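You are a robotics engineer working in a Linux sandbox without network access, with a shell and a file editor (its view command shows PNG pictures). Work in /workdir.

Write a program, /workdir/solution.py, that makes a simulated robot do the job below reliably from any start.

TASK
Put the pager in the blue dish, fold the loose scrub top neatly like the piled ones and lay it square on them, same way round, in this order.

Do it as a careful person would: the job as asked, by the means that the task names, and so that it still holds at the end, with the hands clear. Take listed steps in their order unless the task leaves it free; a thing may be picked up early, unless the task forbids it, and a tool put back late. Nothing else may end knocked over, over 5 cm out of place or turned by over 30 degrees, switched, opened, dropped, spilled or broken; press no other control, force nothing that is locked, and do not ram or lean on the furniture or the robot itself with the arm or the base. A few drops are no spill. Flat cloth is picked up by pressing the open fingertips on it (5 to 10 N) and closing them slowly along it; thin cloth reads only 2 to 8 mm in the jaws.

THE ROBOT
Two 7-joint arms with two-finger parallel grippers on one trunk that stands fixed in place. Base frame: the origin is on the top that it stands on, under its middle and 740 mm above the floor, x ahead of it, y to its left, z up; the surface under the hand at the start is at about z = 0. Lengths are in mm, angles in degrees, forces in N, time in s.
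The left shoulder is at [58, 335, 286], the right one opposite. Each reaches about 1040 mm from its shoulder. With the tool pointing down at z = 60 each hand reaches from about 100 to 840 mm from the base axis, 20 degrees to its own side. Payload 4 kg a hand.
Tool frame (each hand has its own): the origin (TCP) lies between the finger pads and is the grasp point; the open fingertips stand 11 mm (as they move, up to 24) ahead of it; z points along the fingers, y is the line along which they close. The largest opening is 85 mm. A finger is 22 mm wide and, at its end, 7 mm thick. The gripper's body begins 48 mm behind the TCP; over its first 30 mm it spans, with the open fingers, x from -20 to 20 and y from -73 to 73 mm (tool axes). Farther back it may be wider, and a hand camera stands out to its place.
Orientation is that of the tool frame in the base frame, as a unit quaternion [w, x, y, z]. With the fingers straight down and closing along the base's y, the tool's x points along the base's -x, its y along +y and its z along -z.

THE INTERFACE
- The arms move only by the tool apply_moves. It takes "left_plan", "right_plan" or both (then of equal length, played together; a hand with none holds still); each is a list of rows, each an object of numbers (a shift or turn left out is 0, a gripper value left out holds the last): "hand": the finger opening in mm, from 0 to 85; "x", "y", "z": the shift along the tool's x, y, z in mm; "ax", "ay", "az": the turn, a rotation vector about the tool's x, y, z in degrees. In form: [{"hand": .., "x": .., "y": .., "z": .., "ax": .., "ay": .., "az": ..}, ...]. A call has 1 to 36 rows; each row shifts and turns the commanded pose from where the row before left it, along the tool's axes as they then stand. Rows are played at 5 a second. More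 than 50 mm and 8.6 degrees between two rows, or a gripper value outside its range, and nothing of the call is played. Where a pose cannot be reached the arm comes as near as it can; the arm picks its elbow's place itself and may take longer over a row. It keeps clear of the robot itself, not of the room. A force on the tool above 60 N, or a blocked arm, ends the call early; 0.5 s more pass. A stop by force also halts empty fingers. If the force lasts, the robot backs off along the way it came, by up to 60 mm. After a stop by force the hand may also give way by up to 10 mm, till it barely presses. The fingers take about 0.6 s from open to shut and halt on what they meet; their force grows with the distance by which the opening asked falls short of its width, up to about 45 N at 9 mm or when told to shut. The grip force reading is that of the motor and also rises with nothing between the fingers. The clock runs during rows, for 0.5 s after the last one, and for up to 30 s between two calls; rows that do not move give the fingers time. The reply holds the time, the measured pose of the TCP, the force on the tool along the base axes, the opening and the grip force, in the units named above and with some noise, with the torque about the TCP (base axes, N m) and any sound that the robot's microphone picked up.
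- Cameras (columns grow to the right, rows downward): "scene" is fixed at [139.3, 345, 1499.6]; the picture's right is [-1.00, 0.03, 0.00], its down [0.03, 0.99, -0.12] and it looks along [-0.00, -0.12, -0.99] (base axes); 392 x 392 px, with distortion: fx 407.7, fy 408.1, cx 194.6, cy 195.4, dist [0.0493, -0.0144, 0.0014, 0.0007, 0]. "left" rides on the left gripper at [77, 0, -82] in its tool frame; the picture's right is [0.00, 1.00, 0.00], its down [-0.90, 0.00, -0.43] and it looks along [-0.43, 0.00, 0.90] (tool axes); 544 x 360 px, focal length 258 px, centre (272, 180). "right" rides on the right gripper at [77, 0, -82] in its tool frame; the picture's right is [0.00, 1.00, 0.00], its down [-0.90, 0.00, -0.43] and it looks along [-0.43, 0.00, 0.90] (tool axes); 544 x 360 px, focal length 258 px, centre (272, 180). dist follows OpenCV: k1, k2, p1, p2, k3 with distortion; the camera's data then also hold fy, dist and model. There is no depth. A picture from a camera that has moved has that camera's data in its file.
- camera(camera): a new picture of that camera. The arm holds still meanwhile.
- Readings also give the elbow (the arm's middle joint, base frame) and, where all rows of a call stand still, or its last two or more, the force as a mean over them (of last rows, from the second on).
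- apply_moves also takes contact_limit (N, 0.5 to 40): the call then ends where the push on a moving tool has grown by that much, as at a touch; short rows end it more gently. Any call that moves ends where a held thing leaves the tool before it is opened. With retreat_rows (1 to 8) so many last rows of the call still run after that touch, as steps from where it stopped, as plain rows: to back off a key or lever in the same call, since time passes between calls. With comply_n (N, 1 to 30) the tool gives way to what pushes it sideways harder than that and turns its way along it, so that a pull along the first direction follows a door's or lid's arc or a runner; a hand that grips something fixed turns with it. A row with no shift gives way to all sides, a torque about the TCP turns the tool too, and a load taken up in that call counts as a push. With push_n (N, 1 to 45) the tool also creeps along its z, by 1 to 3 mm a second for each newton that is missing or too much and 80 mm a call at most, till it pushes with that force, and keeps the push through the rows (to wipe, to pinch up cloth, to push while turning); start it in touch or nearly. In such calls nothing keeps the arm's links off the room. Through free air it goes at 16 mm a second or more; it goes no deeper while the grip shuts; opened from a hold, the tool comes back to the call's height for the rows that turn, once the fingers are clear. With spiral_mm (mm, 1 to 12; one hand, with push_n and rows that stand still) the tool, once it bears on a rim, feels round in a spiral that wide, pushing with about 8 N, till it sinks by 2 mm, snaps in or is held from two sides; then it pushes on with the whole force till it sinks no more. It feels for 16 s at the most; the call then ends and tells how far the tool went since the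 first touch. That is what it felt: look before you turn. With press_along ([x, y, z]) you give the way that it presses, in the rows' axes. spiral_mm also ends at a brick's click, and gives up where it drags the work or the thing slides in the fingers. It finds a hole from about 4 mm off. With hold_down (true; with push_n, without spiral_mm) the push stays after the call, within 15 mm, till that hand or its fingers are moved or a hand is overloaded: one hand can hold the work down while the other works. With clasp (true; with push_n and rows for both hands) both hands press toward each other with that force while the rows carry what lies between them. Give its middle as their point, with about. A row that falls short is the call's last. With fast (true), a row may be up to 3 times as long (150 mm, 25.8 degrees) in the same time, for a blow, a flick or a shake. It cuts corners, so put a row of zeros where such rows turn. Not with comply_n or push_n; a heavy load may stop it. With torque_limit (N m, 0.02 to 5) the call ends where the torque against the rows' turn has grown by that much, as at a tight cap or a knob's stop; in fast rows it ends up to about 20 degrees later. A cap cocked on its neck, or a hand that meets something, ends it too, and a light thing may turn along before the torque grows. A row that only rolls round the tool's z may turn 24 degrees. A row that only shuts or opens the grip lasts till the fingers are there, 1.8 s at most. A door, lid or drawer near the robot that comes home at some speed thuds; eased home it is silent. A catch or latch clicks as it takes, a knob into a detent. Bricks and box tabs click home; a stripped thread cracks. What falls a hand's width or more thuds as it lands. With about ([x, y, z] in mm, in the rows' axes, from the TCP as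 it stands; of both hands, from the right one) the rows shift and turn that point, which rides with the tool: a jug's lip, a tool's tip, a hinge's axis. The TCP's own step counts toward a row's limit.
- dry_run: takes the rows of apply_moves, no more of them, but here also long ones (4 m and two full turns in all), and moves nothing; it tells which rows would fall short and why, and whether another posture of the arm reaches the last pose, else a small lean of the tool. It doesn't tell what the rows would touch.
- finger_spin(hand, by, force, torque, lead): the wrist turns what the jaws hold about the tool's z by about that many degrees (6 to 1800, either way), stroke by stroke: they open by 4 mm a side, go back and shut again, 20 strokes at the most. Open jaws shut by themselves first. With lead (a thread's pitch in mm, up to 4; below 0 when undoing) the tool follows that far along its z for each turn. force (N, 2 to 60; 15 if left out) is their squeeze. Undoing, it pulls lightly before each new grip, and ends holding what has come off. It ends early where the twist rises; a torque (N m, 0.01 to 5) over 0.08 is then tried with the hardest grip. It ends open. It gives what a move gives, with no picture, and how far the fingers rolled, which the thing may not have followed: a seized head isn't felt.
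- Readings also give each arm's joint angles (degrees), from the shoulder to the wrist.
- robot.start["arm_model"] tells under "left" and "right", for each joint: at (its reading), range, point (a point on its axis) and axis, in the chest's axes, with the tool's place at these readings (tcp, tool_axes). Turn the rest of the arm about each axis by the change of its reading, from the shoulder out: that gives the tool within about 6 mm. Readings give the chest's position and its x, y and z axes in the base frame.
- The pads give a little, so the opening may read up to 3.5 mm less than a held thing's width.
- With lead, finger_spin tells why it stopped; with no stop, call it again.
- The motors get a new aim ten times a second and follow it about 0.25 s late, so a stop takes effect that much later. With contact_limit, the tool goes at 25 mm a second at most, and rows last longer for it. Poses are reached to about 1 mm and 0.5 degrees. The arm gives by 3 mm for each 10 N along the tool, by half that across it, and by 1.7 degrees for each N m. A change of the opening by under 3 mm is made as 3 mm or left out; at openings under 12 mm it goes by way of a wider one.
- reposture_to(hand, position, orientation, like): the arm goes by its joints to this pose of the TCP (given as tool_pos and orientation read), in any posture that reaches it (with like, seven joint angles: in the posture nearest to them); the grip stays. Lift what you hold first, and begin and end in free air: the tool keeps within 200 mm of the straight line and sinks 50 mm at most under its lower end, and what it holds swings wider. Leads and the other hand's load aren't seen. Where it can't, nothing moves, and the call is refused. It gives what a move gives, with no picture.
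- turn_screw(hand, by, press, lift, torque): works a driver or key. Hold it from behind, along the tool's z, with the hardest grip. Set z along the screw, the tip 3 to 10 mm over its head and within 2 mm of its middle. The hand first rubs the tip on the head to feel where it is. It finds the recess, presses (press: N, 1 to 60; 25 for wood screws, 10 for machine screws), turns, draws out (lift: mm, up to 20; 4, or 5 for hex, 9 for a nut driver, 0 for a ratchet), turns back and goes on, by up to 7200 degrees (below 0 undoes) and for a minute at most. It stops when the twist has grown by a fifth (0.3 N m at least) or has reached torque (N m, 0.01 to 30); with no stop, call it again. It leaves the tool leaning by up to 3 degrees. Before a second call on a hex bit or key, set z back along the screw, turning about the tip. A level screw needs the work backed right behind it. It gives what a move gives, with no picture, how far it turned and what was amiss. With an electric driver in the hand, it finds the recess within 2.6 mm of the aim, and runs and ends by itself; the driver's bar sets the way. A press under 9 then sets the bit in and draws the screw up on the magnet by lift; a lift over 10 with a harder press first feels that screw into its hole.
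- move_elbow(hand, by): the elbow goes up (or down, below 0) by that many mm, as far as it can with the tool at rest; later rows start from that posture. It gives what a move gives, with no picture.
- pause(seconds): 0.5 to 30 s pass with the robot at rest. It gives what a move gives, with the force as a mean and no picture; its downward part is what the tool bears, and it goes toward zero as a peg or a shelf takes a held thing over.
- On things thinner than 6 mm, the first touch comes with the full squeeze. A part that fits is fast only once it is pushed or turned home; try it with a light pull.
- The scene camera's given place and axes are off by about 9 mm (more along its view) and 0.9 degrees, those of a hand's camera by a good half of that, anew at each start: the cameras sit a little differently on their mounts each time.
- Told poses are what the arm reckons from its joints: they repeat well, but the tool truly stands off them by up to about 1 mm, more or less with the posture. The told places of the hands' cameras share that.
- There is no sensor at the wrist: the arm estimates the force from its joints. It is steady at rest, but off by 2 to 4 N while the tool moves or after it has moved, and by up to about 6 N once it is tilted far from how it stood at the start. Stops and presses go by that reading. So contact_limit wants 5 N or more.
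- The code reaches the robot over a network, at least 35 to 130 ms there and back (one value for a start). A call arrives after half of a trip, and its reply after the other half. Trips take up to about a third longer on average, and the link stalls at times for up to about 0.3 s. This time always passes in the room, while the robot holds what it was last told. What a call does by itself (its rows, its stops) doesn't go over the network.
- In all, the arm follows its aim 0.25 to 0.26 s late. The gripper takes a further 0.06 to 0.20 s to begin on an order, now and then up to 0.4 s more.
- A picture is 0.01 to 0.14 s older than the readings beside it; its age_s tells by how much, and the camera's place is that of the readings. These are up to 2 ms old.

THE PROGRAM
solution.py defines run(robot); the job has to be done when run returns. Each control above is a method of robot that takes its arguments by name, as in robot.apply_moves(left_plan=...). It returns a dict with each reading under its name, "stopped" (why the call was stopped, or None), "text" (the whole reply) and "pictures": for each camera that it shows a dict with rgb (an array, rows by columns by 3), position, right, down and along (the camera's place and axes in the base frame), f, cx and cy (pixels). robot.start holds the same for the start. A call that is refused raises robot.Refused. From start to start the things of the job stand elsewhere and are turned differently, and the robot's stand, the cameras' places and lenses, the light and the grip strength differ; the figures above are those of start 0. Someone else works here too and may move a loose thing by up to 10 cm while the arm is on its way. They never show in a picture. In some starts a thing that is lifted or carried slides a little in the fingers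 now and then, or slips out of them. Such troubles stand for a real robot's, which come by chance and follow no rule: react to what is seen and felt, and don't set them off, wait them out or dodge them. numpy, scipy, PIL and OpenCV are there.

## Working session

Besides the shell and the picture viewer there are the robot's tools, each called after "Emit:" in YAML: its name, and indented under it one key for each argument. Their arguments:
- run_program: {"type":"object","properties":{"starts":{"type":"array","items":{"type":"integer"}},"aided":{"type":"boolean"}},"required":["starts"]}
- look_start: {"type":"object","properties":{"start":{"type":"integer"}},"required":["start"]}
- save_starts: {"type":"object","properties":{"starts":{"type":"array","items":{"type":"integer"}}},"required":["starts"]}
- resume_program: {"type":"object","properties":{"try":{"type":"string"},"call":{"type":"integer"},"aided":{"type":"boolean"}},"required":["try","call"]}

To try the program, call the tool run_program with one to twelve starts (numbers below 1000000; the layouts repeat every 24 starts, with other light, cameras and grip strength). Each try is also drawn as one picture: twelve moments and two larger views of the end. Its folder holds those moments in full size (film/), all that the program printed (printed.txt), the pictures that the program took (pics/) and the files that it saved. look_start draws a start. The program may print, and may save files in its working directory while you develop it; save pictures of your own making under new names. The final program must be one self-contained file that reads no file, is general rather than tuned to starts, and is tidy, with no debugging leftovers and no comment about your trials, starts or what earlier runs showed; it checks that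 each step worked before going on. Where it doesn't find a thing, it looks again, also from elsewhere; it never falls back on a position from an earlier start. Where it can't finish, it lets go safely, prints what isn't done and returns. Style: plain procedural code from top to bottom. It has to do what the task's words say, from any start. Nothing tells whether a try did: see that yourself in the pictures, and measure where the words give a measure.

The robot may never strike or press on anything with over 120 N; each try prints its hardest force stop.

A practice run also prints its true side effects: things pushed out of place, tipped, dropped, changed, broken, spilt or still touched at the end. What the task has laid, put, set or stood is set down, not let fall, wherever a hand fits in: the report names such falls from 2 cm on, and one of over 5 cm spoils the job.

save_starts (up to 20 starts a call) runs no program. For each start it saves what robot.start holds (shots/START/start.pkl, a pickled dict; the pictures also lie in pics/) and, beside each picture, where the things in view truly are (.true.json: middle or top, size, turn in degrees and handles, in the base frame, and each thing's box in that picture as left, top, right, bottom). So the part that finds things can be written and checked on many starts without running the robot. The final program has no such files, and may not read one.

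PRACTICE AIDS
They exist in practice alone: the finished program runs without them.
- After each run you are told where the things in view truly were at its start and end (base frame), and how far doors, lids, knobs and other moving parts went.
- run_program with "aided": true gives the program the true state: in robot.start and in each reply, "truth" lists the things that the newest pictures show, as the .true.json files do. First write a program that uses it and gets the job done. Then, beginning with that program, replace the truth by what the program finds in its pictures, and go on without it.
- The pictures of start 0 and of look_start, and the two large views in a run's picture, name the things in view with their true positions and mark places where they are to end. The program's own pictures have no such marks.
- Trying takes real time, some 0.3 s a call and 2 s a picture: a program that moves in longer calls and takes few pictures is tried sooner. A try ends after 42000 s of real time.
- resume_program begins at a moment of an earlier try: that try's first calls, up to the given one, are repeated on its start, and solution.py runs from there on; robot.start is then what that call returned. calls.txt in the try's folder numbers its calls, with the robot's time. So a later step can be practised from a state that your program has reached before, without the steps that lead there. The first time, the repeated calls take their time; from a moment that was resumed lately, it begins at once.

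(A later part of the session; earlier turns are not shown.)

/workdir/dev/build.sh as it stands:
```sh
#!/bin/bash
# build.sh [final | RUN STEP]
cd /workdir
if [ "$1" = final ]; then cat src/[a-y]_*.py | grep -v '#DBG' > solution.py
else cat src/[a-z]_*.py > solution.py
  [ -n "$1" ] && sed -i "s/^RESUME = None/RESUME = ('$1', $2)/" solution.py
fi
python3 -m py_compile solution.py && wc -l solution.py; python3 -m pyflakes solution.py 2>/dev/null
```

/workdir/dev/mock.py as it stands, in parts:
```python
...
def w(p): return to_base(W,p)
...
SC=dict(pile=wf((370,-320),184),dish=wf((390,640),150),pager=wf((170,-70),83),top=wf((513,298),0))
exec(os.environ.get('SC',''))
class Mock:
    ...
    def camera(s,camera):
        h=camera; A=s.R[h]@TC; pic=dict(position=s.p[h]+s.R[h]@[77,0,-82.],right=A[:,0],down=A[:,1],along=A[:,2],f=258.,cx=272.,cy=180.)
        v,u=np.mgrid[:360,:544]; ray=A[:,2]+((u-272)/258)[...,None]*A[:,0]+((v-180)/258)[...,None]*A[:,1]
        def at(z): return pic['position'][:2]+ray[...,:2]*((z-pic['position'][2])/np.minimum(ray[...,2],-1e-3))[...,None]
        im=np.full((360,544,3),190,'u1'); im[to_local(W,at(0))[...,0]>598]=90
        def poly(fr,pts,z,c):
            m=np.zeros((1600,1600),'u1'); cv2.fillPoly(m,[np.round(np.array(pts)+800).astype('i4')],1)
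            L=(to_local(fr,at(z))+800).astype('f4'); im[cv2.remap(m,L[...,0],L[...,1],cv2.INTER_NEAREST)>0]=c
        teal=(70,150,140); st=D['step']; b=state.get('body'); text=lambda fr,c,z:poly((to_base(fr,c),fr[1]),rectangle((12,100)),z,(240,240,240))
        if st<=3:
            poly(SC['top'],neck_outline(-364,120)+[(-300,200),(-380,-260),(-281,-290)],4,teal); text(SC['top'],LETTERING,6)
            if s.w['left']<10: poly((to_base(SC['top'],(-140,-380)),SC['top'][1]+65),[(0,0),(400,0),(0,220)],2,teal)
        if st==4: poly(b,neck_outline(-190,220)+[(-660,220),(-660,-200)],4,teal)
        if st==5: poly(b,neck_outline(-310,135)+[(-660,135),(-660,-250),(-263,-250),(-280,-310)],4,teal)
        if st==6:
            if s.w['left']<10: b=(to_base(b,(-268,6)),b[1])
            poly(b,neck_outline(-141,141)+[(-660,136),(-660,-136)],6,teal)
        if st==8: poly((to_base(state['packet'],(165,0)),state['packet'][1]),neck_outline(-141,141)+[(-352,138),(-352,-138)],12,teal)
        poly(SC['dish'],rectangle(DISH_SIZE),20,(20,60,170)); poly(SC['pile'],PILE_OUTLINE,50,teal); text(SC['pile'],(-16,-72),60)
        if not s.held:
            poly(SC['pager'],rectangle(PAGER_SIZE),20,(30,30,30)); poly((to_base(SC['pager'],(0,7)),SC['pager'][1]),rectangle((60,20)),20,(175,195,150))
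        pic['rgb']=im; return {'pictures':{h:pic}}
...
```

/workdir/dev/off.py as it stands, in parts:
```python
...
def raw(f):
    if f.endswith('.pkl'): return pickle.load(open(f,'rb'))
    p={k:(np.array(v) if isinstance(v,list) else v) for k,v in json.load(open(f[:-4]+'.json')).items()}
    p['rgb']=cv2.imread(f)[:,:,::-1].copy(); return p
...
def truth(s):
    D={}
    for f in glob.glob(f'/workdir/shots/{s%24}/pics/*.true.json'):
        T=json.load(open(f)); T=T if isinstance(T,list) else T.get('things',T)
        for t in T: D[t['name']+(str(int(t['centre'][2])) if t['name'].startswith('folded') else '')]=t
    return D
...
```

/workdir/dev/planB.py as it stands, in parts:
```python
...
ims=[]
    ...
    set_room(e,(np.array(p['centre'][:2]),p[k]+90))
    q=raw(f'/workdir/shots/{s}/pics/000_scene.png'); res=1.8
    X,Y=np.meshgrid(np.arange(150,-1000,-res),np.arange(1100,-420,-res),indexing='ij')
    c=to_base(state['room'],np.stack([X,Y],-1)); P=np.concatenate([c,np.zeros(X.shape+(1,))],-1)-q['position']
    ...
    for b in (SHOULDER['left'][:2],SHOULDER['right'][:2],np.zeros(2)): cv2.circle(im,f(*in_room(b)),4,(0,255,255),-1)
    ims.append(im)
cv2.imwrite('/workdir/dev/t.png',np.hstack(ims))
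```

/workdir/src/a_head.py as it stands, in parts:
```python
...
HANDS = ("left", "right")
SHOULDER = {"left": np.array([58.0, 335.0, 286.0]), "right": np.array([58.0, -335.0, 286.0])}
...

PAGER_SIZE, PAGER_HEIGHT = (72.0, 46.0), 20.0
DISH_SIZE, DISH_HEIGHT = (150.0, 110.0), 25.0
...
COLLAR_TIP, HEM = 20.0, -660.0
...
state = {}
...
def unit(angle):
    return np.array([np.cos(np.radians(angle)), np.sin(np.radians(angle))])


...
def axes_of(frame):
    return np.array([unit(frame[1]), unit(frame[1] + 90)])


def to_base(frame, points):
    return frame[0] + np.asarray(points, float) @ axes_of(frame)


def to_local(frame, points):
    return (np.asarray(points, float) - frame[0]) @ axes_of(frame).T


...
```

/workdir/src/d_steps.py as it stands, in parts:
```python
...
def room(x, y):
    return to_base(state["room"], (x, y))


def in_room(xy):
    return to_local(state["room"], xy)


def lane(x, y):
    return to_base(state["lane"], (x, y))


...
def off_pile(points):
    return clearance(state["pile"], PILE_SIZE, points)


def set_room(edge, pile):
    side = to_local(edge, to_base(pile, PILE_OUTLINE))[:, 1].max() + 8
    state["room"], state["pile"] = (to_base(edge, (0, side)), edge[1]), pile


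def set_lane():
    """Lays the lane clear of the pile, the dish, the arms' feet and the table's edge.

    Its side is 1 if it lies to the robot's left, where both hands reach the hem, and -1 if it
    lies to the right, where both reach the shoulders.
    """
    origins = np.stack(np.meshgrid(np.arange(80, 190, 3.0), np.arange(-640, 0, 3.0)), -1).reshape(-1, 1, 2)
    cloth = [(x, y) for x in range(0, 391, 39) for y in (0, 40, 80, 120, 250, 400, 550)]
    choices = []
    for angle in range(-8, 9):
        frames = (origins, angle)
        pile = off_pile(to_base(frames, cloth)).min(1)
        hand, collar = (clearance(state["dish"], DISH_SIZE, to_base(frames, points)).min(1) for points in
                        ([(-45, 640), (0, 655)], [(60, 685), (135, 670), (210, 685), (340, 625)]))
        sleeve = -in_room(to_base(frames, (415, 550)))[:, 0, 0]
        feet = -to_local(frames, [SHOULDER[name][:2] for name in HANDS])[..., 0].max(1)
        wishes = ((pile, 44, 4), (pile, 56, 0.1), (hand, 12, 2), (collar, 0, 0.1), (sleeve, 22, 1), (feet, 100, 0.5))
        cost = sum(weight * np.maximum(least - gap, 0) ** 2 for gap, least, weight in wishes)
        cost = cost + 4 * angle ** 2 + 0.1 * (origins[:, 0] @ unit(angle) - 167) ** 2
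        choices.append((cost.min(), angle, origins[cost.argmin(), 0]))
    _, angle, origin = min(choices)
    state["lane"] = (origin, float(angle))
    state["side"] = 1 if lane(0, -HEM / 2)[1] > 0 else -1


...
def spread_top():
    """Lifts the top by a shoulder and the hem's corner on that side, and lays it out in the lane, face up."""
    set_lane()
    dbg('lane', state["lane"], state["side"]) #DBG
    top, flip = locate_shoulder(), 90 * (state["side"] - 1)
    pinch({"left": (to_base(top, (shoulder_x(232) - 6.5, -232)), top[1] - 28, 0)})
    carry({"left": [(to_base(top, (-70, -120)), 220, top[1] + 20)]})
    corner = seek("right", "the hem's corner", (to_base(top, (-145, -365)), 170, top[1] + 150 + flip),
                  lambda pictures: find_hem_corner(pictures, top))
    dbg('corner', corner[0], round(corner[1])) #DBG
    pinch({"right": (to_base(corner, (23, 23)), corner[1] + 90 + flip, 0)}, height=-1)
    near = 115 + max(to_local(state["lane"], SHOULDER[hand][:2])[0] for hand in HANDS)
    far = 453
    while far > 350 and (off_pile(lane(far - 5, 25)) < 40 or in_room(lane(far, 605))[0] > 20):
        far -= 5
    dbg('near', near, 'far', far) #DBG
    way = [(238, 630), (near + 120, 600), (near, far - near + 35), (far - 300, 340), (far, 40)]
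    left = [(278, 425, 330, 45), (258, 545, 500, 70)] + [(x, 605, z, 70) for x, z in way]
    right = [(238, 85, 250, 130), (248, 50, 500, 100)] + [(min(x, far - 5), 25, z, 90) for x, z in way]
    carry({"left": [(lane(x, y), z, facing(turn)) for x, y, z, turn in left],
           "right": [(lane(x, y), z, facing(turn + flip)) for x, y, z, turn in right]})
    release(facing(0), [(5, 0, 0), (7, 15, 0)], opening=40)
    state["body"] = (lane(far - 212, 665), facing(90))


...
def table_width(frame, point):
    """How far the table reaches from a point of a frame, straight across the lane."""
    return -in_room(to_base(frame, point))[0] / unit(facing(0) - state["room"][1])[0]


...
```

```bash
cd /workdir && python3 dev/mock.py > /tmp/m.txt 2>&1; echo rc $?; wc /tmp/m.txt; tail -50 /tmp/m.txt | cut -c1-170
```

```text
rc 0
  60  697 3536 /tmp/m.txt
   STOPPED contact
  pile height 59.0 t=36/3 STOP |l [390, 641, 220] w85.0 F[0, 0, 0] j3=0 |r [370, -320, 70] w85.0 F[0, 0, 0] j3=0
== 3 spreading the top calls 25 t=37/3
lane ([ 161. -109.] 0) 1
  outline cloth moved [0.7 0.8] -0.1 share 1
  pinch t=44/4  |l [453, 67, 25] w4 F[0, 0, 0] j3=0 |r [370, -320, 220] w85.0 F[0, 0, 0] j3=0
  carried t=46/4  |l [444, 179, 220] w4 F[0, 0, 0] j3=0 |r [370, -320, 220] w85.0 F[0, 0, 0] j3=0
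  outline cloth moved [-2.6 -7. ] -2.4 share 0.83
corner [377.9 -87.3] 63
  pinch t=52/4  |l [444, 179, 220] w4 F[0, 0, 0] j3=0 |r [368, -56, 22] w4 F[0, 0, 0] j3=0
near 12 far 453
  carried t=63/4  |l [614, 496, 40] w4 F[0, 0, 0] j3=0 |r [609, -84, 40] w4 F[0, 0, 0] j3=0
== 4 turning it over calls 39 t=66/4
  outline cloth moved [0.7 0. ] 0 share 0.98
neck [402.  556.7] 0
hem [-661.5 -164. ] spots ([557.  517.3] [566.  -82.8])
  pinch t=72/4  |l [557, 517, 24] w4 F[0, 0, 0] j3=0 |r [566, -83, 24] w4 F[0, 0, 0] j3=0
  carried t=82/4  |l [163, 525, 33] w4 F[0, 0, 0] j3=0 |r [161, -84, 33] w4 F[0, 0, 0] j3=0
== 5 folding its far side calls 49 t=85/4
  outline cloth moved [ 0.6 -0. ] 0 share 1
neck [296.  557.6] 0
near [-659.5  133.5] far [-659.5 -248.5] fold [-100.   133.5] sleeve [ -73.1 -267. ] reach 282 travels {left: 213.9, right: 122}
  pinch t=92/5  |l [578, 449, 23] w4 F[0, 0, 0] j3=0 |r [523, -80, 23] w4 F[0, 0, 0] j3=0
  carried t=95/5  |l [364, 448, 36] w4 F[0, 0, 0] j3=0 |r [401, -80, 36] w4 F[0, 0, 0] j3=0
== 6 folding it across calls 58 t=99/5
  outline cloth moved [0.7 0.1] -0 share 1
neck [296.  558.4] -0
strip ([-659.5  136.5] [-659.5 -136.5]) ([-150.   139.5] [-150.  -140.5]) ([ -40.  -140.5] [ -70.  -141.5] [-100.  -140.5] [-130.  -140.5])
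  pinch t=107/5  |l [426, -88, 26] w4 F[0, 0, 0] j3=0 |r [168, -88, 27] w4 F[0, 0, 0] j3=0
  carried t=112/5  |l [425, 24, 289] w4 F[0, 0, 0] j3=0 |r [167, 24, 289] w4 F[0, 0, 0] j3=0
  outline cloth moved [-3.   7.3] -0.1 share 1
mid-arc [289.1 292.9] ([-110.   138.5] [-110.  -141.5]) axis 89.94 91.18
  carried t=115/5  |l [420, 185, 42] w4 F[0, 0, 0] j3=0 |r [161, 180, 42] w4 F[0, 0, 0] j3=0
== 7 turning the packet calls 73 t=118/5
  slid t=126/5  |l [401, 113, 36] w60.0 F[0, 0, 0] j3=0 |r [204, 25, 36] w60.0 F[0, 0, 0] j3=0
== 8 laying it on the pile calls 77 t=127/5
pile [ 370.  -319.8] 184
pile [ 370.1 -320.2] 183.9
  packet L 372 W 279 282 [[   2.5  141.5]
 [   1.5 -143.5]]
packet ([455.8 175.8] 36.16) length 352.1 near [[   1.5  142.5]
 [  -2.5 -142.5]]
inside 14.29
  pinch t=147/6  |l [324, 204, 21] w4 F[0, 0, 0] j3=0 |r [443, 42, 21] w4 F[0, 0, 0] j3=0
  carried t=150/6  |l [216, 125, 424] w4 F[0, 0, 0] j3=0 |r [335, -37, 424] w4 F[0, 0, 0] j3=0
  carried t=152/6  |l [374, -37, 454] w4 F[0, 0, 0] j3=0 |r [444, -226, 454] w4 F[0, 0, 0] j3=0
  carried t=158/6  |l [284, -225, 108] w4 F[0, 0, 0] j3=0 |r [297, -426, 108] w4 F[0, 0, 0] j3=0
== 9 checking that it lies square calls 97 t=162/6
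lettering [-7.2  3.3] -0.008283 overhang [-9.9 -3.1]
The pager is in the dish and the folded top lies on the pile.
```

```bash
cd /workdir && python3 - <<'EOF'
s=open('dev/mock.py').read()
s=s.replace("exec(os.environ.get('SC',''))","""if B:
    L=int(sys.argv[2]); T=truth(L); p=T.get('folded teal scrub top49'); d=T.get('blue dish') or {3:dict(centre=[124,208],yaw=150),16:dict(centre=[76,154],yaw=146),19:dict(centre=[46,163],yaw=144)}[L]
    W=(456*unit(44.8)-598*unit(44.8),44.8)
    SC=dict(pile=(np.array(p['centre'][:2]),p['yaw']+90),dish=(np.array(d['centre'][:2]),d['yaw']+90),pager=(np.array([440,-450.]),20),top=(np.array(T['teal scrub top']['neck'][:2]),44.8))
exec(os.environ.get('SC',''))""")
s=s.replace("if s.w['left']<10: b=(to_base(b,(-268,6)),b[1])","if s.w['left']<10: b=(to_base((room(-362,290),state['room'][1]+8),(660,0)),state['room'][1]+8) if B else (to_base(b,(-268,6)),b[1])")
open('dev/mock.py','w').write(s)
EOF
for L in 3 15; do python3 dev/mock.py B $L > /tmp/m.txt 2>&1; sed -n '/== 2/,$p' /tmp/m.txt | sed 's/F\[0, 0, 0\] j3=0//g' | cut -c1-150; done
```

```text
== 2 measuring the pile calls 22 t=28/3
      ! right [ 652. -460.  439.] strain 0 lean 13 rel 153
pile [ 774.  -483.9] 231
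      ! right [ 771. -482.  150.] strain 0 lean 13 rel 153
      ! right [ 772. -482.   66.] strain 0 lean 10 rel 153
   STOPPED contact
  pile height 53.9 t=38/3 STOP |l [388, 485, 350] w85.0  |r [772, -482, 66] w85.0 
      ! right [ 772. -482.  216.] strain 78 lean 7 rel 153
== 3 spreading the top calls 27 t=39/3
lane ([ 113. -640.] -6) -1
  outline cloth moved [0.6 1.1] -0.1 share 1
  pinch t=47/4  |l [555, -128, 25] w4  |r [772, -482, 216] w85.0 
  carried t=49/4  |l [470, -55, 220] w4  |r [772, -482, 216] w85.0 
      ! right [ 589. -282.  170.] strain 46 lean 7 rel 144
  outline cloth moved [-4.2 -4.1] -2.7 share 0.83
corner [ 609.2 -291.6] 107
  pinch t=56/4  |l [470, -55, 220] w4  |r [580, -276, 22] w4 
near 28.42 far 453
      ! left [229. -44. 436.] strain 0 lean 31 rel 133
  carried t=68/4  |l [627, -85, 40] w4  |r [561, -662, 40] w4 
== 4 turning it over calls 41 t=71/4
  outline cloth moved [0.8 0.1] 0.1 share 1
neck [422.2  -3. ] 0.1
hem [-661.5 -164. ] spots ([572.3 -58.3] [ 518.4 -656.1])
  pinch t=80/4  |l [572, -58, 24] w4  |r [518, -656, 25] w4 
      ! left [417. -37. 258.] strain 0 lean 49 rel 65
      ! right [ 354. -640.  258.] strain 0 lean 38 rel 67
  carried t=91/4  |l [179, -12, 33] w4  |r [116, -615, 33] w4 
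== 5 folding its far side calls 51 t=94/4
  outline cloth moved [0.9 0.1] -0 share 1
neck [316.9   9.1] -0
near [-661.5  133.5] far [-661.5 -248.5] fold [-100.   133.5] sleeve [ -83. -285.] reach 300 travels {left: 250, right: 122}
  pinch t=101/5  |l [603, -138, 24] w4  |r [475, -651, 23] w4 
  carried t=104/5  |l [354, -114, 36] w4  |r [354, -638, 36] w4 
== 6 folding it across calls 60 t=108/5
  outline cloth moved [1.3 0.1] 0 share 1
neck [317.   10.5] 0
strip ([-660.5  136.5] [-660.5 -136.5]) ([-150.   139.5] [-150.  -140.5]) ([ -40.  -141.5] [ -70.  -141.5] [-100.  -139.5] [-130.  -140.5])
shoulders [[  -3.5  139.5]
 [  -3.5 -140.5]]
  pinch t=116/5  |l [181, -3, 26] w4  |r [448, -31, 26] w4 
      ! right [ 657. -113.  289.] strain 0 lean 35 rel 63
  carried t=123/5  |l [435, 32, 289] w4  |r [657, -113, 289] w4 
  outline cloth moved [  5.3 -36.8] -4 share 1
mid-arc [-362.8  289.9] 188
  carried t=124/5  |l [387, -1, 279] w4  |r [599, -161, 279] w4 
  carried t=127/5  |l [250, -183, 38] w4  |r [461, -343, 38] w4 
== 7 turning the packet calls 76 t=130/5
== 8 laying it on the pile calls 76 t=130/5
pile [ 774.9 -483.5] 231
      ! right [ 652. -460.  439.] strain 0 lean 19 rel 153
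pile [ 776.9 -484.5] 231
  packet L 372 W 281 282 [[   2.5  143.5]
 [   3.5 -142.5]]
      ! right [ 397. -298.  140.] strain 0 lean 13 rel 145
packet ([ 332.1 -293.3] -127) length 352.8 near [[  -2.5  142.5]
 [   0.5 -144.5]]
inside 15.53
      ! left [ 277. -182.   23.] strain 0 lean 31 rel 34
  pinch t=150/6  |l [299, -153, 23] w4  |r [467, -281, 21] w4 
      ! left [373. -43. 417.] strain 0 lean 50 rel 27
  carried t=154/6  |l [373, -43, 417] w4  |r [548, -174, 424] w4 
      ! left [ 584. -159.  447.] strain 0 lean 50 rel 12
  carried t=156/6  |l [584, -159, 447] w4  |r [746, -294, 452] w4 
      ! left [ 635. -468.   90.] strain 0 lean 70 rel 15
      ! right [ 800. -606.  102.] strain 0 lean 56 rel 41
  carried t=162/6  |l [635, -468, 90] w4  |r [800, -606, 102] w4 
      ! left [ 602. -508.   90.] strain 9 lean 70 rel 18
      ! left [ 602. -508.  175.] strain 0 lean 70 rel 18
== 9 checking that it lies square calls 97 t=165/6
      ! left [410. -48. 300.] strain 0 lean 67 rel 41
      ! right [ 654. -460.  439.] strain 0 lean 18 rel 153
lettering [-3.8 -2.6] -0.1894 overhang [-11.    3.8]
The pager is in the dish and the folded top lies on the pile.
== 2 measuring the pile calls 22 t=28/2
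      ! right [ 624. -467.  440.] strain 0 lean 9 rel 162
pile [ 725.1 -489.9] 239
      ! right [ 725. -490.  150.] strain 0 lean 8 rel 162
      ! right [ 725. -490.   70.] strain 0 lean 2 rel 162
   STOPPED contact
  pile height 58.9 t=38/2 STOP |l [388, 485, 350] w85.0  |r [725, -490, 70] w85.0 
      ! right [ 725. -490.  220.] strain 53 lean 1 rel 162
== 3 spreading the top calls 27 t=40/2
lane ([  89. -535.] -8) -1
  outline cloth moved [-0.1  0.9] 0 share 1
  pinch t=47/4  |l [532, -104, 24] w4  |r [725, -490, 220] w85.0 
  carried t=49/4  |l [447, -31, 220] w4  |r [725, -490, 220] w85.0 
      ! right [ 566. -258.  170.] strain 18 lean 1 rel 154
  outline cloth moved [-2.4 -6.3] -2.9 share 0.83
corner [ 585.9 -267.3] 107
  pinch t=57/4  |l [447, -31, 220] w4  |r [557, -252, 22] w4 
near 56.47 far 383
  carried t=68/4  |l [552, 11, 40] w4  |r [467, -563, 40] w4 
== 4 turning it over calls 41 t=71/4
  outline cloth moved [0.8 0. ] 0.1 share 1
neck [351.  100.6] 0.1
hem [-661.5 -164. ] spots ([499.  40.] [ 424.4 -555.5])
  pinch t=80/4  |l [499, 40, 24] w4  |r [424, -556, 24] w4 
      ! left [414.  57. 258.] strain 0 lean 43 rel 72
  carried t=90/4  |l [177, 90, 33] w4  |r [94, -516, 32] w4 
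== 5 folding its far side calls 51 t=93/4
  outline cloth moved [0.9 0.2] -0 share 1
neck [315.3 106.7] -0
near [-660.5  133.5] far [-660.5 -248.5] fold [-100.   133.5] sleeve [ -83. -285.] reach 300 travels {left: 250, right: 122}
  pinch t=100/4  |l [596, -53, 23] w4  |r [451, -557, 23] w4 
  carried t=104/4  |l [348, -18, 36] w4  |r [330, -540, 36] w4 
== 6 folding it across calls 60 t=107/4
  outline cloth moved [1.3 0.1] 0.1 share 1
neck [315.4 108. ] 0.1
strip ([-660.5  136.5] [-660.5 -136.5]) ([-150.   139.5] [-150.  -140.5]) ([ -40.  -140.5] [ -70.  -141.5] [-100.  -139.5] [-130.  -140.5])
shoulders [[  -3.5  139.5]
 [  -3.5 -140.5]]
  pinch t=116/5  |l [181, 99, 27] w4  |r [445, 62, 26] w4 
      ! right [621. -76. 289.] strain 0 lean 33 rel 67
  carried t=122/5  |l [398, 68, 289] w4  |r [621, -76, 289] w4 
  outline cloth moved [  5.2 -36.8] -4 share 1
mid-arc [-362.7  289.9] 188
  carried t=124/5  |l [350, 36, 279] w4  |r [562, -124, 279] w4 
  carried t=126/5  |l [213, -146, 38] w4  |r [425, -306, 38] w4 
== 7 turning the packet calls 76 t=130/5
== 8 laying it on the pile calls 76 t=130/5
pile [ 725.2 -490. ] 239
      ! right [ 625. -467.  440.] strain 0 lean 16 rel 162
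pile [ 725.5 -490.2] 239.1
  packet L 372 W 279 281 [[   3.5  142.5]
 [   2.5 -143.5]]
      ! right [ 361. -262.  140.] strain 0 lean 9 rel 154
packet ([ 295.6 -256.6] -127.1) length 352.7 near [[  -2.5  142.5]
 [   0.5 -144.5]]
inside 15.37
      ! left [ 241. -145.   23.] strain 0 lean 31 rel 36
  pinch t=150/6  |l [262, -117, 23] w4  |r [431, -244, 21] w4 
      ! left [337.  -6. 417.] strain 4 lean 50 rel 28
  carried t=154/6  |l [337, -6, 417] w4  |r [511, -138, 424] w4 
      ! left [ 526. -144.  447.] strain 0 lean 50 rel 13
  carried t=155/6  |l [526, -144, 447] w4  |r [700, -267, 453] w4 
      ! left [ 585. -492.   96.] strain 0 lean 67 rel 26
      ! right [ 768. -609.  107.] strain 0 lean 46 rel 38
  carried t=161/6  |l [585, -492, 96] w4  |r [768, -609, 107] w4 
      ! left [ 559. -536.   96.] strain 33 lean 67 rel 29
      ! left [ 559. -536.  181.] strain 23 lean 67 rel 29
== 9 checking that it lies square calls 97 t=165/6
      ! left [373. -11. 300.] strain 0 lean 64 rel 40
      ! right [ 625. -467.  440.] strain 14 lean 12 rel 162
lettering [-5.5 -2. ] -0.03072 overhang [-11.8   2.7]
The pager is in the dish and the folded top lies on the pile.
```

```bash
cd /workdir && python3 - <<'EOF'
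def sub(path, old, new):
    s=open(path).read(); assert s.count(old)==1, (path, old, s.count(old)); open(path,'w').write(s.replace(old,new))
S='src/d_steps.py'
sub(S,'''        cost = cost + 4 * angle ** 2 + 0.1 * (origins[:, 0] @ unit(angle) - 167) ** 2
''','''        ahead, aside = (to_base(frames, (0, -HEM / 2))[:, 0] @ axes_of((0, angle)).T).T
        cost = cost + 4 * angle ** 2 + 0.1 * (ahead - 167) ** 2 + 0.02 * (abs(aside) - 210) ** 2
''')
sub(S,'''    while far > 350 and (off_pile(lane(far - 5, 25)) < 40 or in_room(lane(far, 605))[0] > 20):''','''    while far > 350 and (min(off_pile(lane(far - 5, y)) for y in (25, 125)) < 40 or in_room(lane(far, 605))[0] > 20):''')
EOF
cat > dev/lanes2.py <<'EOF'
exec(open('/workdir/dev/off.py').read())
for s in range(24):
    T=truth(s); B=s in (3,15,16,19); e=(456*unit(44.8),44.8) if B else (np.array([604,0.]),0); p=T.get('folded teal scrub top49') or T.get('folded teal scrub top29') or T.get('folded teal scrub top9')
    d=T.get('blue dish') or {3:dict(centre=[124,208],yaw=150),16:dict(centre=[76,154],yaw=146),19:dict(centre=[46,163],yaw=144)}.get(s)
    if p is None or d is None: continue
    state['dish']=(np.array(d['centre'][:2]),d['yaw']+90); set_room(e,(np.array(p['centre'][:2]),p['yaw']+90)); set_lane()
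    far=453
    while far > 350 and (min(off_pile(lane(far - 5, y)) for y in (25, 125)) < 40 or in_room(lane(far, 605))[0] > 20): far -= 5
    print(s,state['lane'],state['side'],'room',in_room(state['lane'][0]).round(),'far',far,'feet',round(-max(to_local(state["lane"], SHOULDER[hand][:2])[0] for hand in HANDS)),'tw',round(table_width(state['lane'],(0,450))))
EOF
python3 dev/lanes2.py; dev/build.sh
```

```text
0 (array([ 167., -106.]), 0.0) 1 room [-437.   41.] far 453 feet 109 tw 437
1 (array([ 167., -121.]), 0.0) 1 room [-437.   55.] far 453 feet 109 tw 437
2 (array([ 167., -109.]), 1.0) 1 room [-437.   45.] far 453 feet 101 tw 445
3 (array([ 116., -553.]), -6.0) -1 room [-763.  248.] far 413 feet 80 tw 656
4 (array([ 170., -106.]), 1.0) 1 room [-434.   37.] far 453 feet 104 tw 442
5 (array([ 167., -121.]), 0.0) 1 room [-437.   55.] far 453 feet 109 tw 437
6 (array([ 167., -130.]), 0.0) 1 room [-437.   43.] far 453 feet 109 tw 437
9 (array([ 167., -121.]), 0.0) 1 room [-437.   49.] far 453 feet 109 tw 437
12 (array([ 167., -121.]), 0.0) 1 room [-437.   51.] far 453 feet 109 tw 437
13 (array([ 161., -124.]), 0.0) 1 room [-443.   41.] far 453 feet 103 tw 443
15 (array([  83., -574.]), -8.0) -1 room [-802.  205.] far 403 feet 58 tw 733
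16 (array([ 122., -637.]), -6.0) -1 room [-818.  147.] far 393 feet 95 tw 743
17 (array([170., -94.]), 1.0) 1 room [-434.   38.] far 453 feet 104 tw 442
18 (array([ 167., -127.]), 0.0) 1 room [-437.   44.] far 453 feet 109 tw 437
19 (array([ 140., -493.]), -2.0) -1 room [-704.  233.] far 408 feet 87 tw 549
21 (array([167., -91.]), 1.0) 1 room [-437.   36.] far 453 feet 102 tw 445
22 (array([ 167., -109.]), 1.0) 1 room [-437.   44.] far 453 feet 101 tw 445
23 (array([ 167., -103.]), 0.0) 1 room [-437.   48.] far 453 feet 109 tw 437
1221 solution.py
```

```bash
cd /workdir && python3 - <<'EOF'
s=open('dev/planB.py').read()
s=s.replace("    ims.append(im)","""    d=T.get('blue dish') or {3:dict(centre=[124,208],yaw=150),16:dict(centre=[76,154],yaw=146),19:dict(centre=[46,163],yaw=144)}.get(s)
    state['dish']=(np.array(d['centre'][:2]),d['yaw']+90); set_lane()
    cv2.polylines(im,[np.array([f(*in_room(lane(*q))) for q in [(0,0),(390,0),(390,380),(500,500),(280,660),(0,660)]])],True,(255,0,255),1)
    print(s,q['position'],[(k,np.round(in_room(v['centre'][:2])),v['centre'][2],v.get('size')) for k,v in T.items() if 'scrub' not in k])
    ims.append(im[:,150:])""")
s=s.replace("res=1.8","res=2.2").replace("np.arange(150,-1000,-res)","np.arange(150,-1150,-res)").replace("im[:,150:]","im[:,100:-60]")
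open('dev/planB.py','w').write(s)
EOF
python3 dev/planB.py 15 16 19
```

```text
Traceback (most recent call last):
  File "/workdir/dev/planB.py", line 18, in <module>
    print(s,q['position'],[(k,np.round(in_room(v['centre'][:2])),v['centre'][2],v.get('size')) for k,v in T.items() if 'scrub' not in k])
                                               ~^^^^^^^^^^
KeyError: 'centre'
```

View /workdir/dev/t.png

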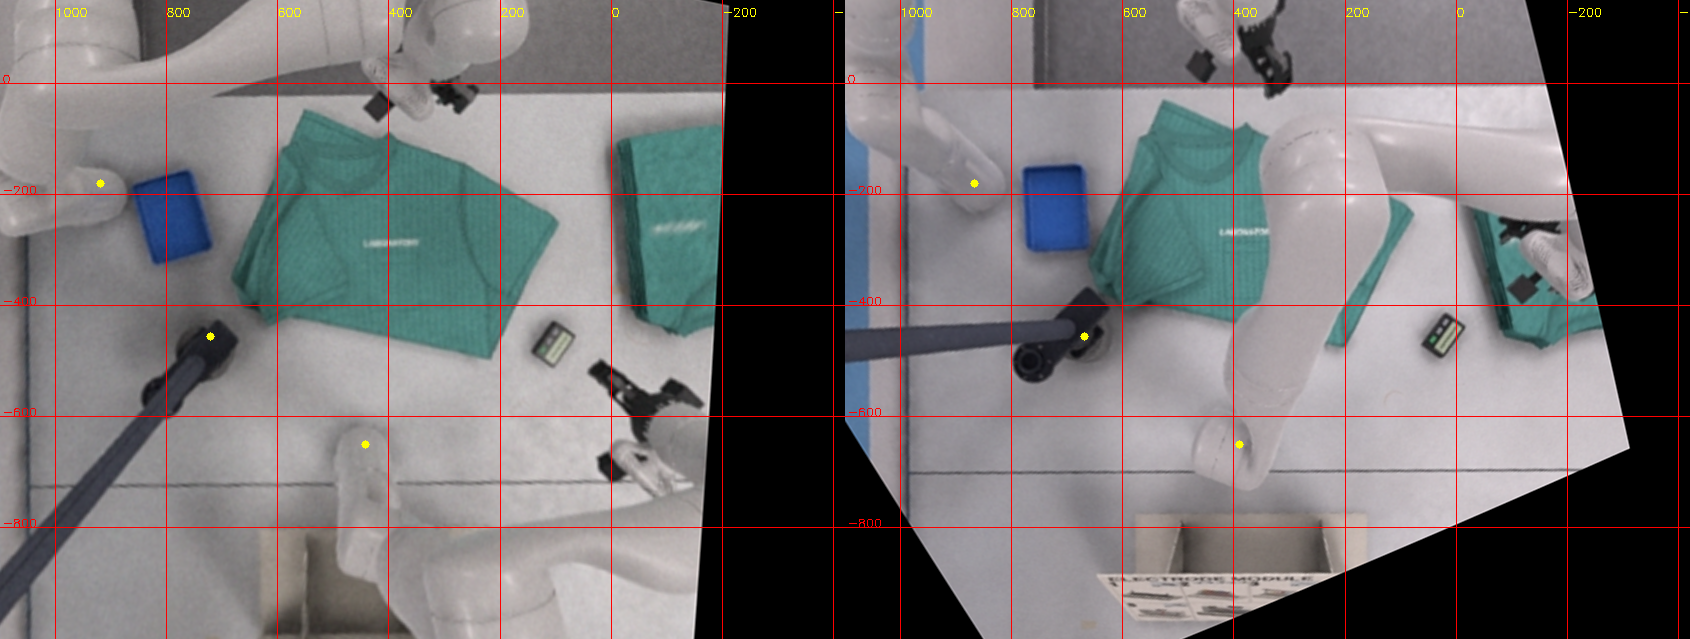

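```bash
cd /workdir && sed -i "s/for k,v in T.items() if 'scrub' not in k\])/for k,v in T.items() if 'scrub' not in k and 'centre' in v])/" dev/planB.py && python3 dev/planB.py 15 16 19
```

```text
15 [ 122.4 -316.1 1089.9] [('pager', array([-456.,   21.]), 10.0, [72.0, 46.0, 20.0]), ('blue dish', array([-229.,  719.]), 13.0, [110.0, 150.0, 25.0])]
16 [ 140.9  294.5 1081.5] [('pager', array([-456.,   19.]), 10.0, [72.0, 46.0, 20.0])]
19 [  57.    39.8 1154.1] [('pager', array([-471.,   55.]), 10.0, [72.0, 46.0, 20.0])]
```

View /workdir/dev/t.png

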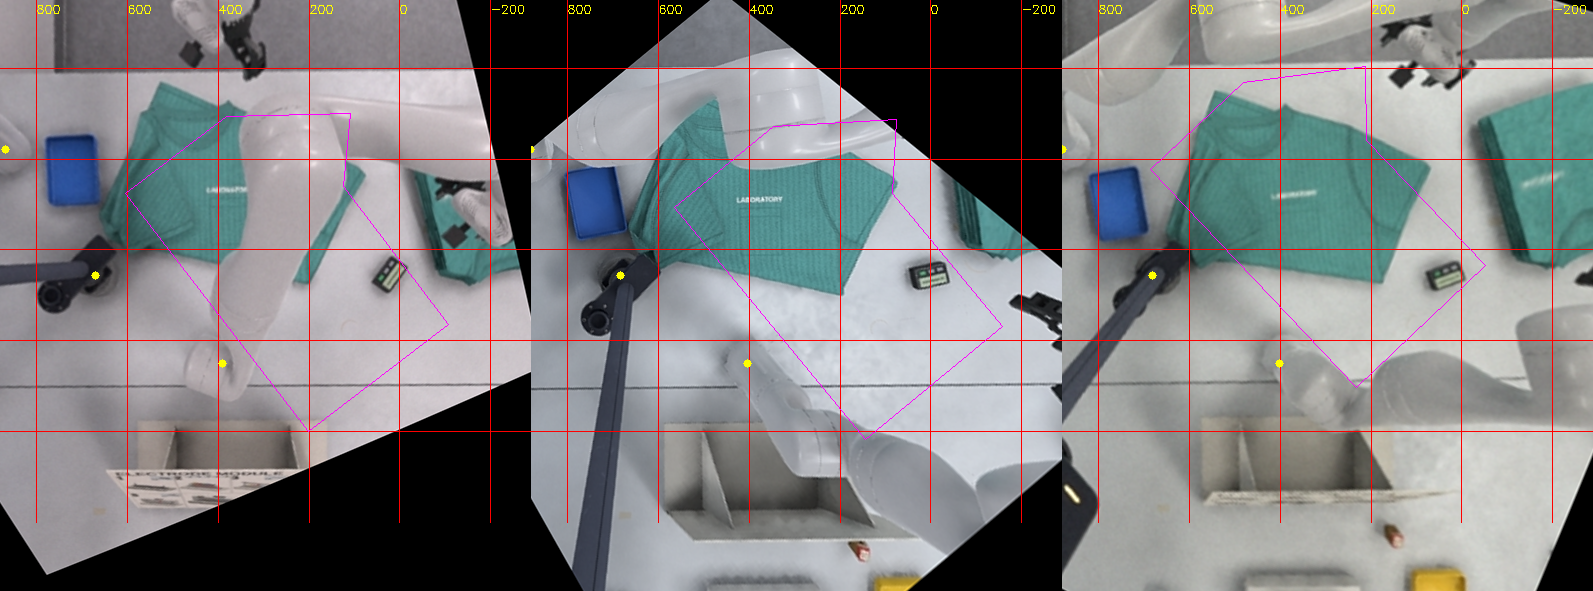

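```bash
cd /workdir && python3 - <<'EOF'
def sub(path, old, new):
    s=open(path).read(); assert s.count(old)==1, (path, old, s.count(old)); open(path,'w').write(s.replace(old,new))
S='src/d_steps.py'
sub(S,'''np.arange(80, 190, 3.0), np.arange(-640, 0, 3.0)''','''np.arange(80, 190, 3.0), np.arange(-600, 0, 3.0)''')
sub(S,'''for angle in range(-8, 9):''','''for angle in range(-15, 16):''')
sub(S,'''        sleeve = -in_room(to_base(frames, (415, 550)))[:, 0, 0]
''','''        depths = -in_room(to_base(frames, [(415, 550), (275, 650), (0, 0)]))[..., 0]
''')
sub(S,'''        wishes = ((pile, 44, 4), (pile, 56, 0.1), (hand, 12, 2), (collar, 0, 0.1), (sleeve, 22, 1), (feet, 100, 0.5))
''','''        wishes = ((pile, 44, 4), (pile, 56, 0.1), (hand, 12, 2), (collar, 0, 0.1), (feet, 100, 0.5),
                  (depths.min(1), 22, 1), (TABLE_DEPTH - depths.max(1), 0, 2))
''')
sub(S,'4 * angle ** 2','2 * angle ** 2')
sub(S,"the arms' feet and the table's edge.","the arms' feet and the table's edges.")
sub('src/a_head.py','PAGER_SIZE, PAGER_HEIGHT','TABLE_DEPTH = 715.0\nPAGER_SIZE, PAGER_HEIGHT')
EOF
python3 dev/lanes2.py; python3 dev/planB.py 3 15 16 >/dev/null
```

```text
0 (array([ 167., -105.]), 0.0) 1 room [-437.   42.] far 453 feet 109 tw 437
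1 (array([ 167., -120.]), 0.0) 1 room [-437.   56.] far 453 feet 109 tw 437
2 (array([ 167., -111.]), 1.0) 1 room [-437.   43.] far 453 feet 101 tw 445
3 (array([ 122., -495.]), -8.0) -1 room [-718.  285.] far 393 feet 86 tw 595
4 (array([ 170., -105.]), 1.0) 1 room [-434.   38.] far 453 feet 104 tw 442
5 (array([ 167., -120.]), 0.0) 1 room [-437.   56.] far 453 feet 109 tw 437
6 (array([ 167., -132.]), 0.0) 1 room [-437.   41.] far 453 feet 109 tw 437
9 (array([ 167., -120.]), 0.0) 1 room [-437.   50.] far 453 feet 109 tw 437
12 (array([ 167., -120.]), 0.0) 1 room [-437.   52.] far 453 feet 109 tw 437
13 (array([ 167., -126.]), 1.0) 1 room [-437.   39.] far 453 feet 101 tw 445
15 (array([  98., -468.]), -12.0) -1 room [-716.  269.] far 398 feet 67 tw 620
16 (array([ 116., -480.]), -8.0) -1 room [-712.  263.] far 393 feet 78 tw 585
17 (array([173., -99.]), 2.0) 1 room [-431.   33.] far 453 feet 100 tw 447
18 (array([ 167., -126.]), 0.0) 1 room [-437.   45.] far 453 feet 109 tw 437
19 (array([ 140., -495.]), -2.0) -1 room [-705.  232.] far 408 feet 88 tw 551
21 (array([173., -96.]), 2.0) 1 room [-431.   31.] far 453 feet 100 tw 447
22 (array([ 167., -108.]), 1.0) 1 room [-437.   45.] far 453 feet 101 tw 445
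23 (array([ 167., -105.]), 0.0) 1 room [-437.   46.] far 453 feet 109 tw 437
```

View /workdir/dev/t.png

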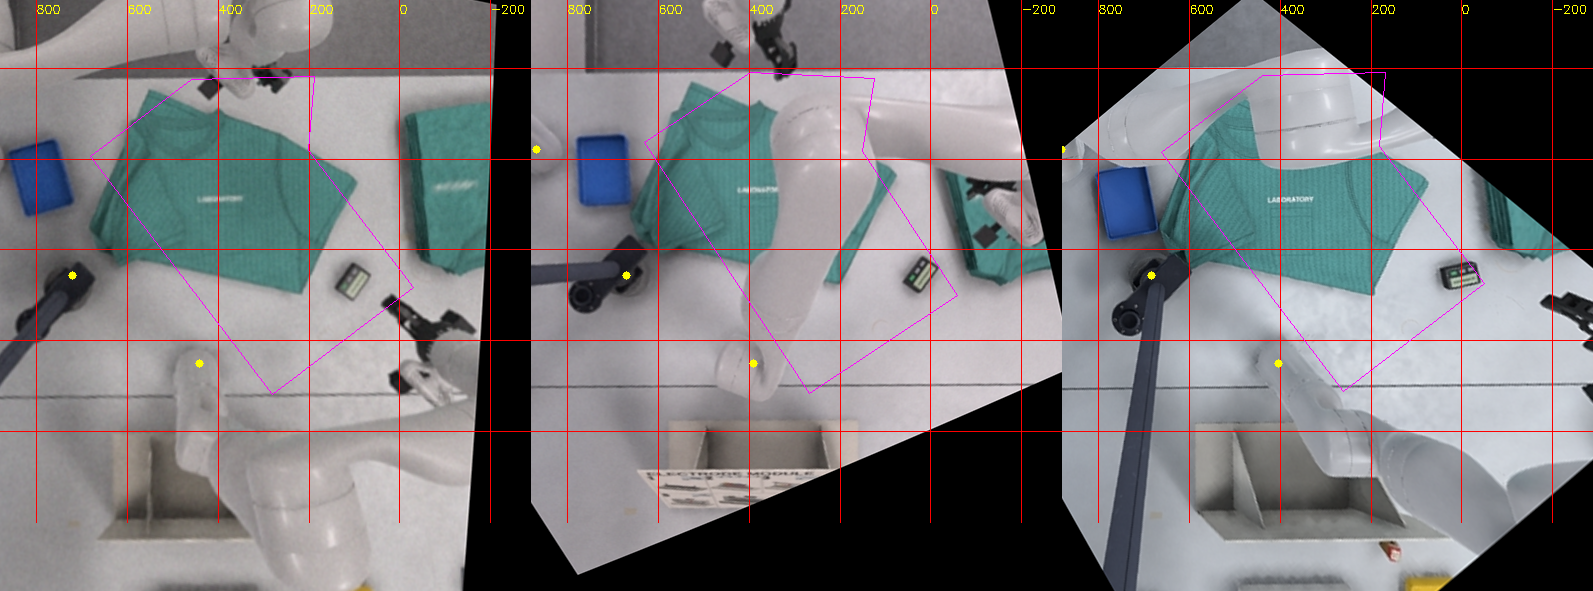

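```bash
cd /workdir && python3 - <<'EOF'
exec(open('/workdir/dev/off.py').read())
ims=[]
for s in (3,15,16,19,0,1,2,4):
    q=raw(f'/workdir/shots/{s}/pics/000_scene.png'); B=s in (3,15,16,19); e=(456*unit(44.8),44.8) if B else (np.array([604,0.]),0)
    T=truth(s); p=T.get('folded teal scrub top49') or T.get('folded teal scrub top29') or T.get('folded teal scrub top9'); set_room(e,(np.array(p['centre'][:2]),p['yaw']+90))
    res=1.5; X,Y=np.meshgrid(np.arange(-650,-1200,-res),np.arange(700,30,-res),indexing='ij')
    c=to_base(state['room'],np.stack([X,Y],-1)); P=np.concatenate([c,np.zeros(X.shape+(1,))],-1)-q['position']
    cam=np.stack([P@q['right'],P@q['down'],P@q['along']],-1).reshape(-1,3)
    px=cv2.projectPoints(cam,np.zeros(3),np.zeros(3),np.array([[q['f'],0,q['cx']],[0,q.get('fy',q['f']),q['cy']],[0,0,1]]),np.array(q['dist']))[0].reshape(X.shape+(2,)).astype('f4')
    im=cv2.remap(q['rgb'],px[...,0],px[...,1],cv2.INTER_CUBIC)[...,::-1].copy(); f=lambda x,y:(int((700-y)/res),int((-650-x)/res))
    for x in range(-700,-1200,-100): cv2.line(im,f(x,700),f(x,670),(0,0,255),1); cv2.putText(im,str(-x),f(x,665),0,.4,(0,0,255))
    for y in range(100,700,100): cv2.line(im,f(-650,y),f(-680,y),(0,0,255),1); cv2.putText(im,str(y),f(-690,y),0,.4,(0,0,255))
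    cv2.putText(im,f"{s} cam {in_room(q['position'][:2]).round()} {q['position'][2]:.0f}",(5,360),0,.5,(0,255,255)); ims.append(im)
cv2.imwrite('dev/t.png',np.vstack([np.hstack(ims[:4]),np.hstack(ims[4:])]))
EOF
```

```text
(no output)
```

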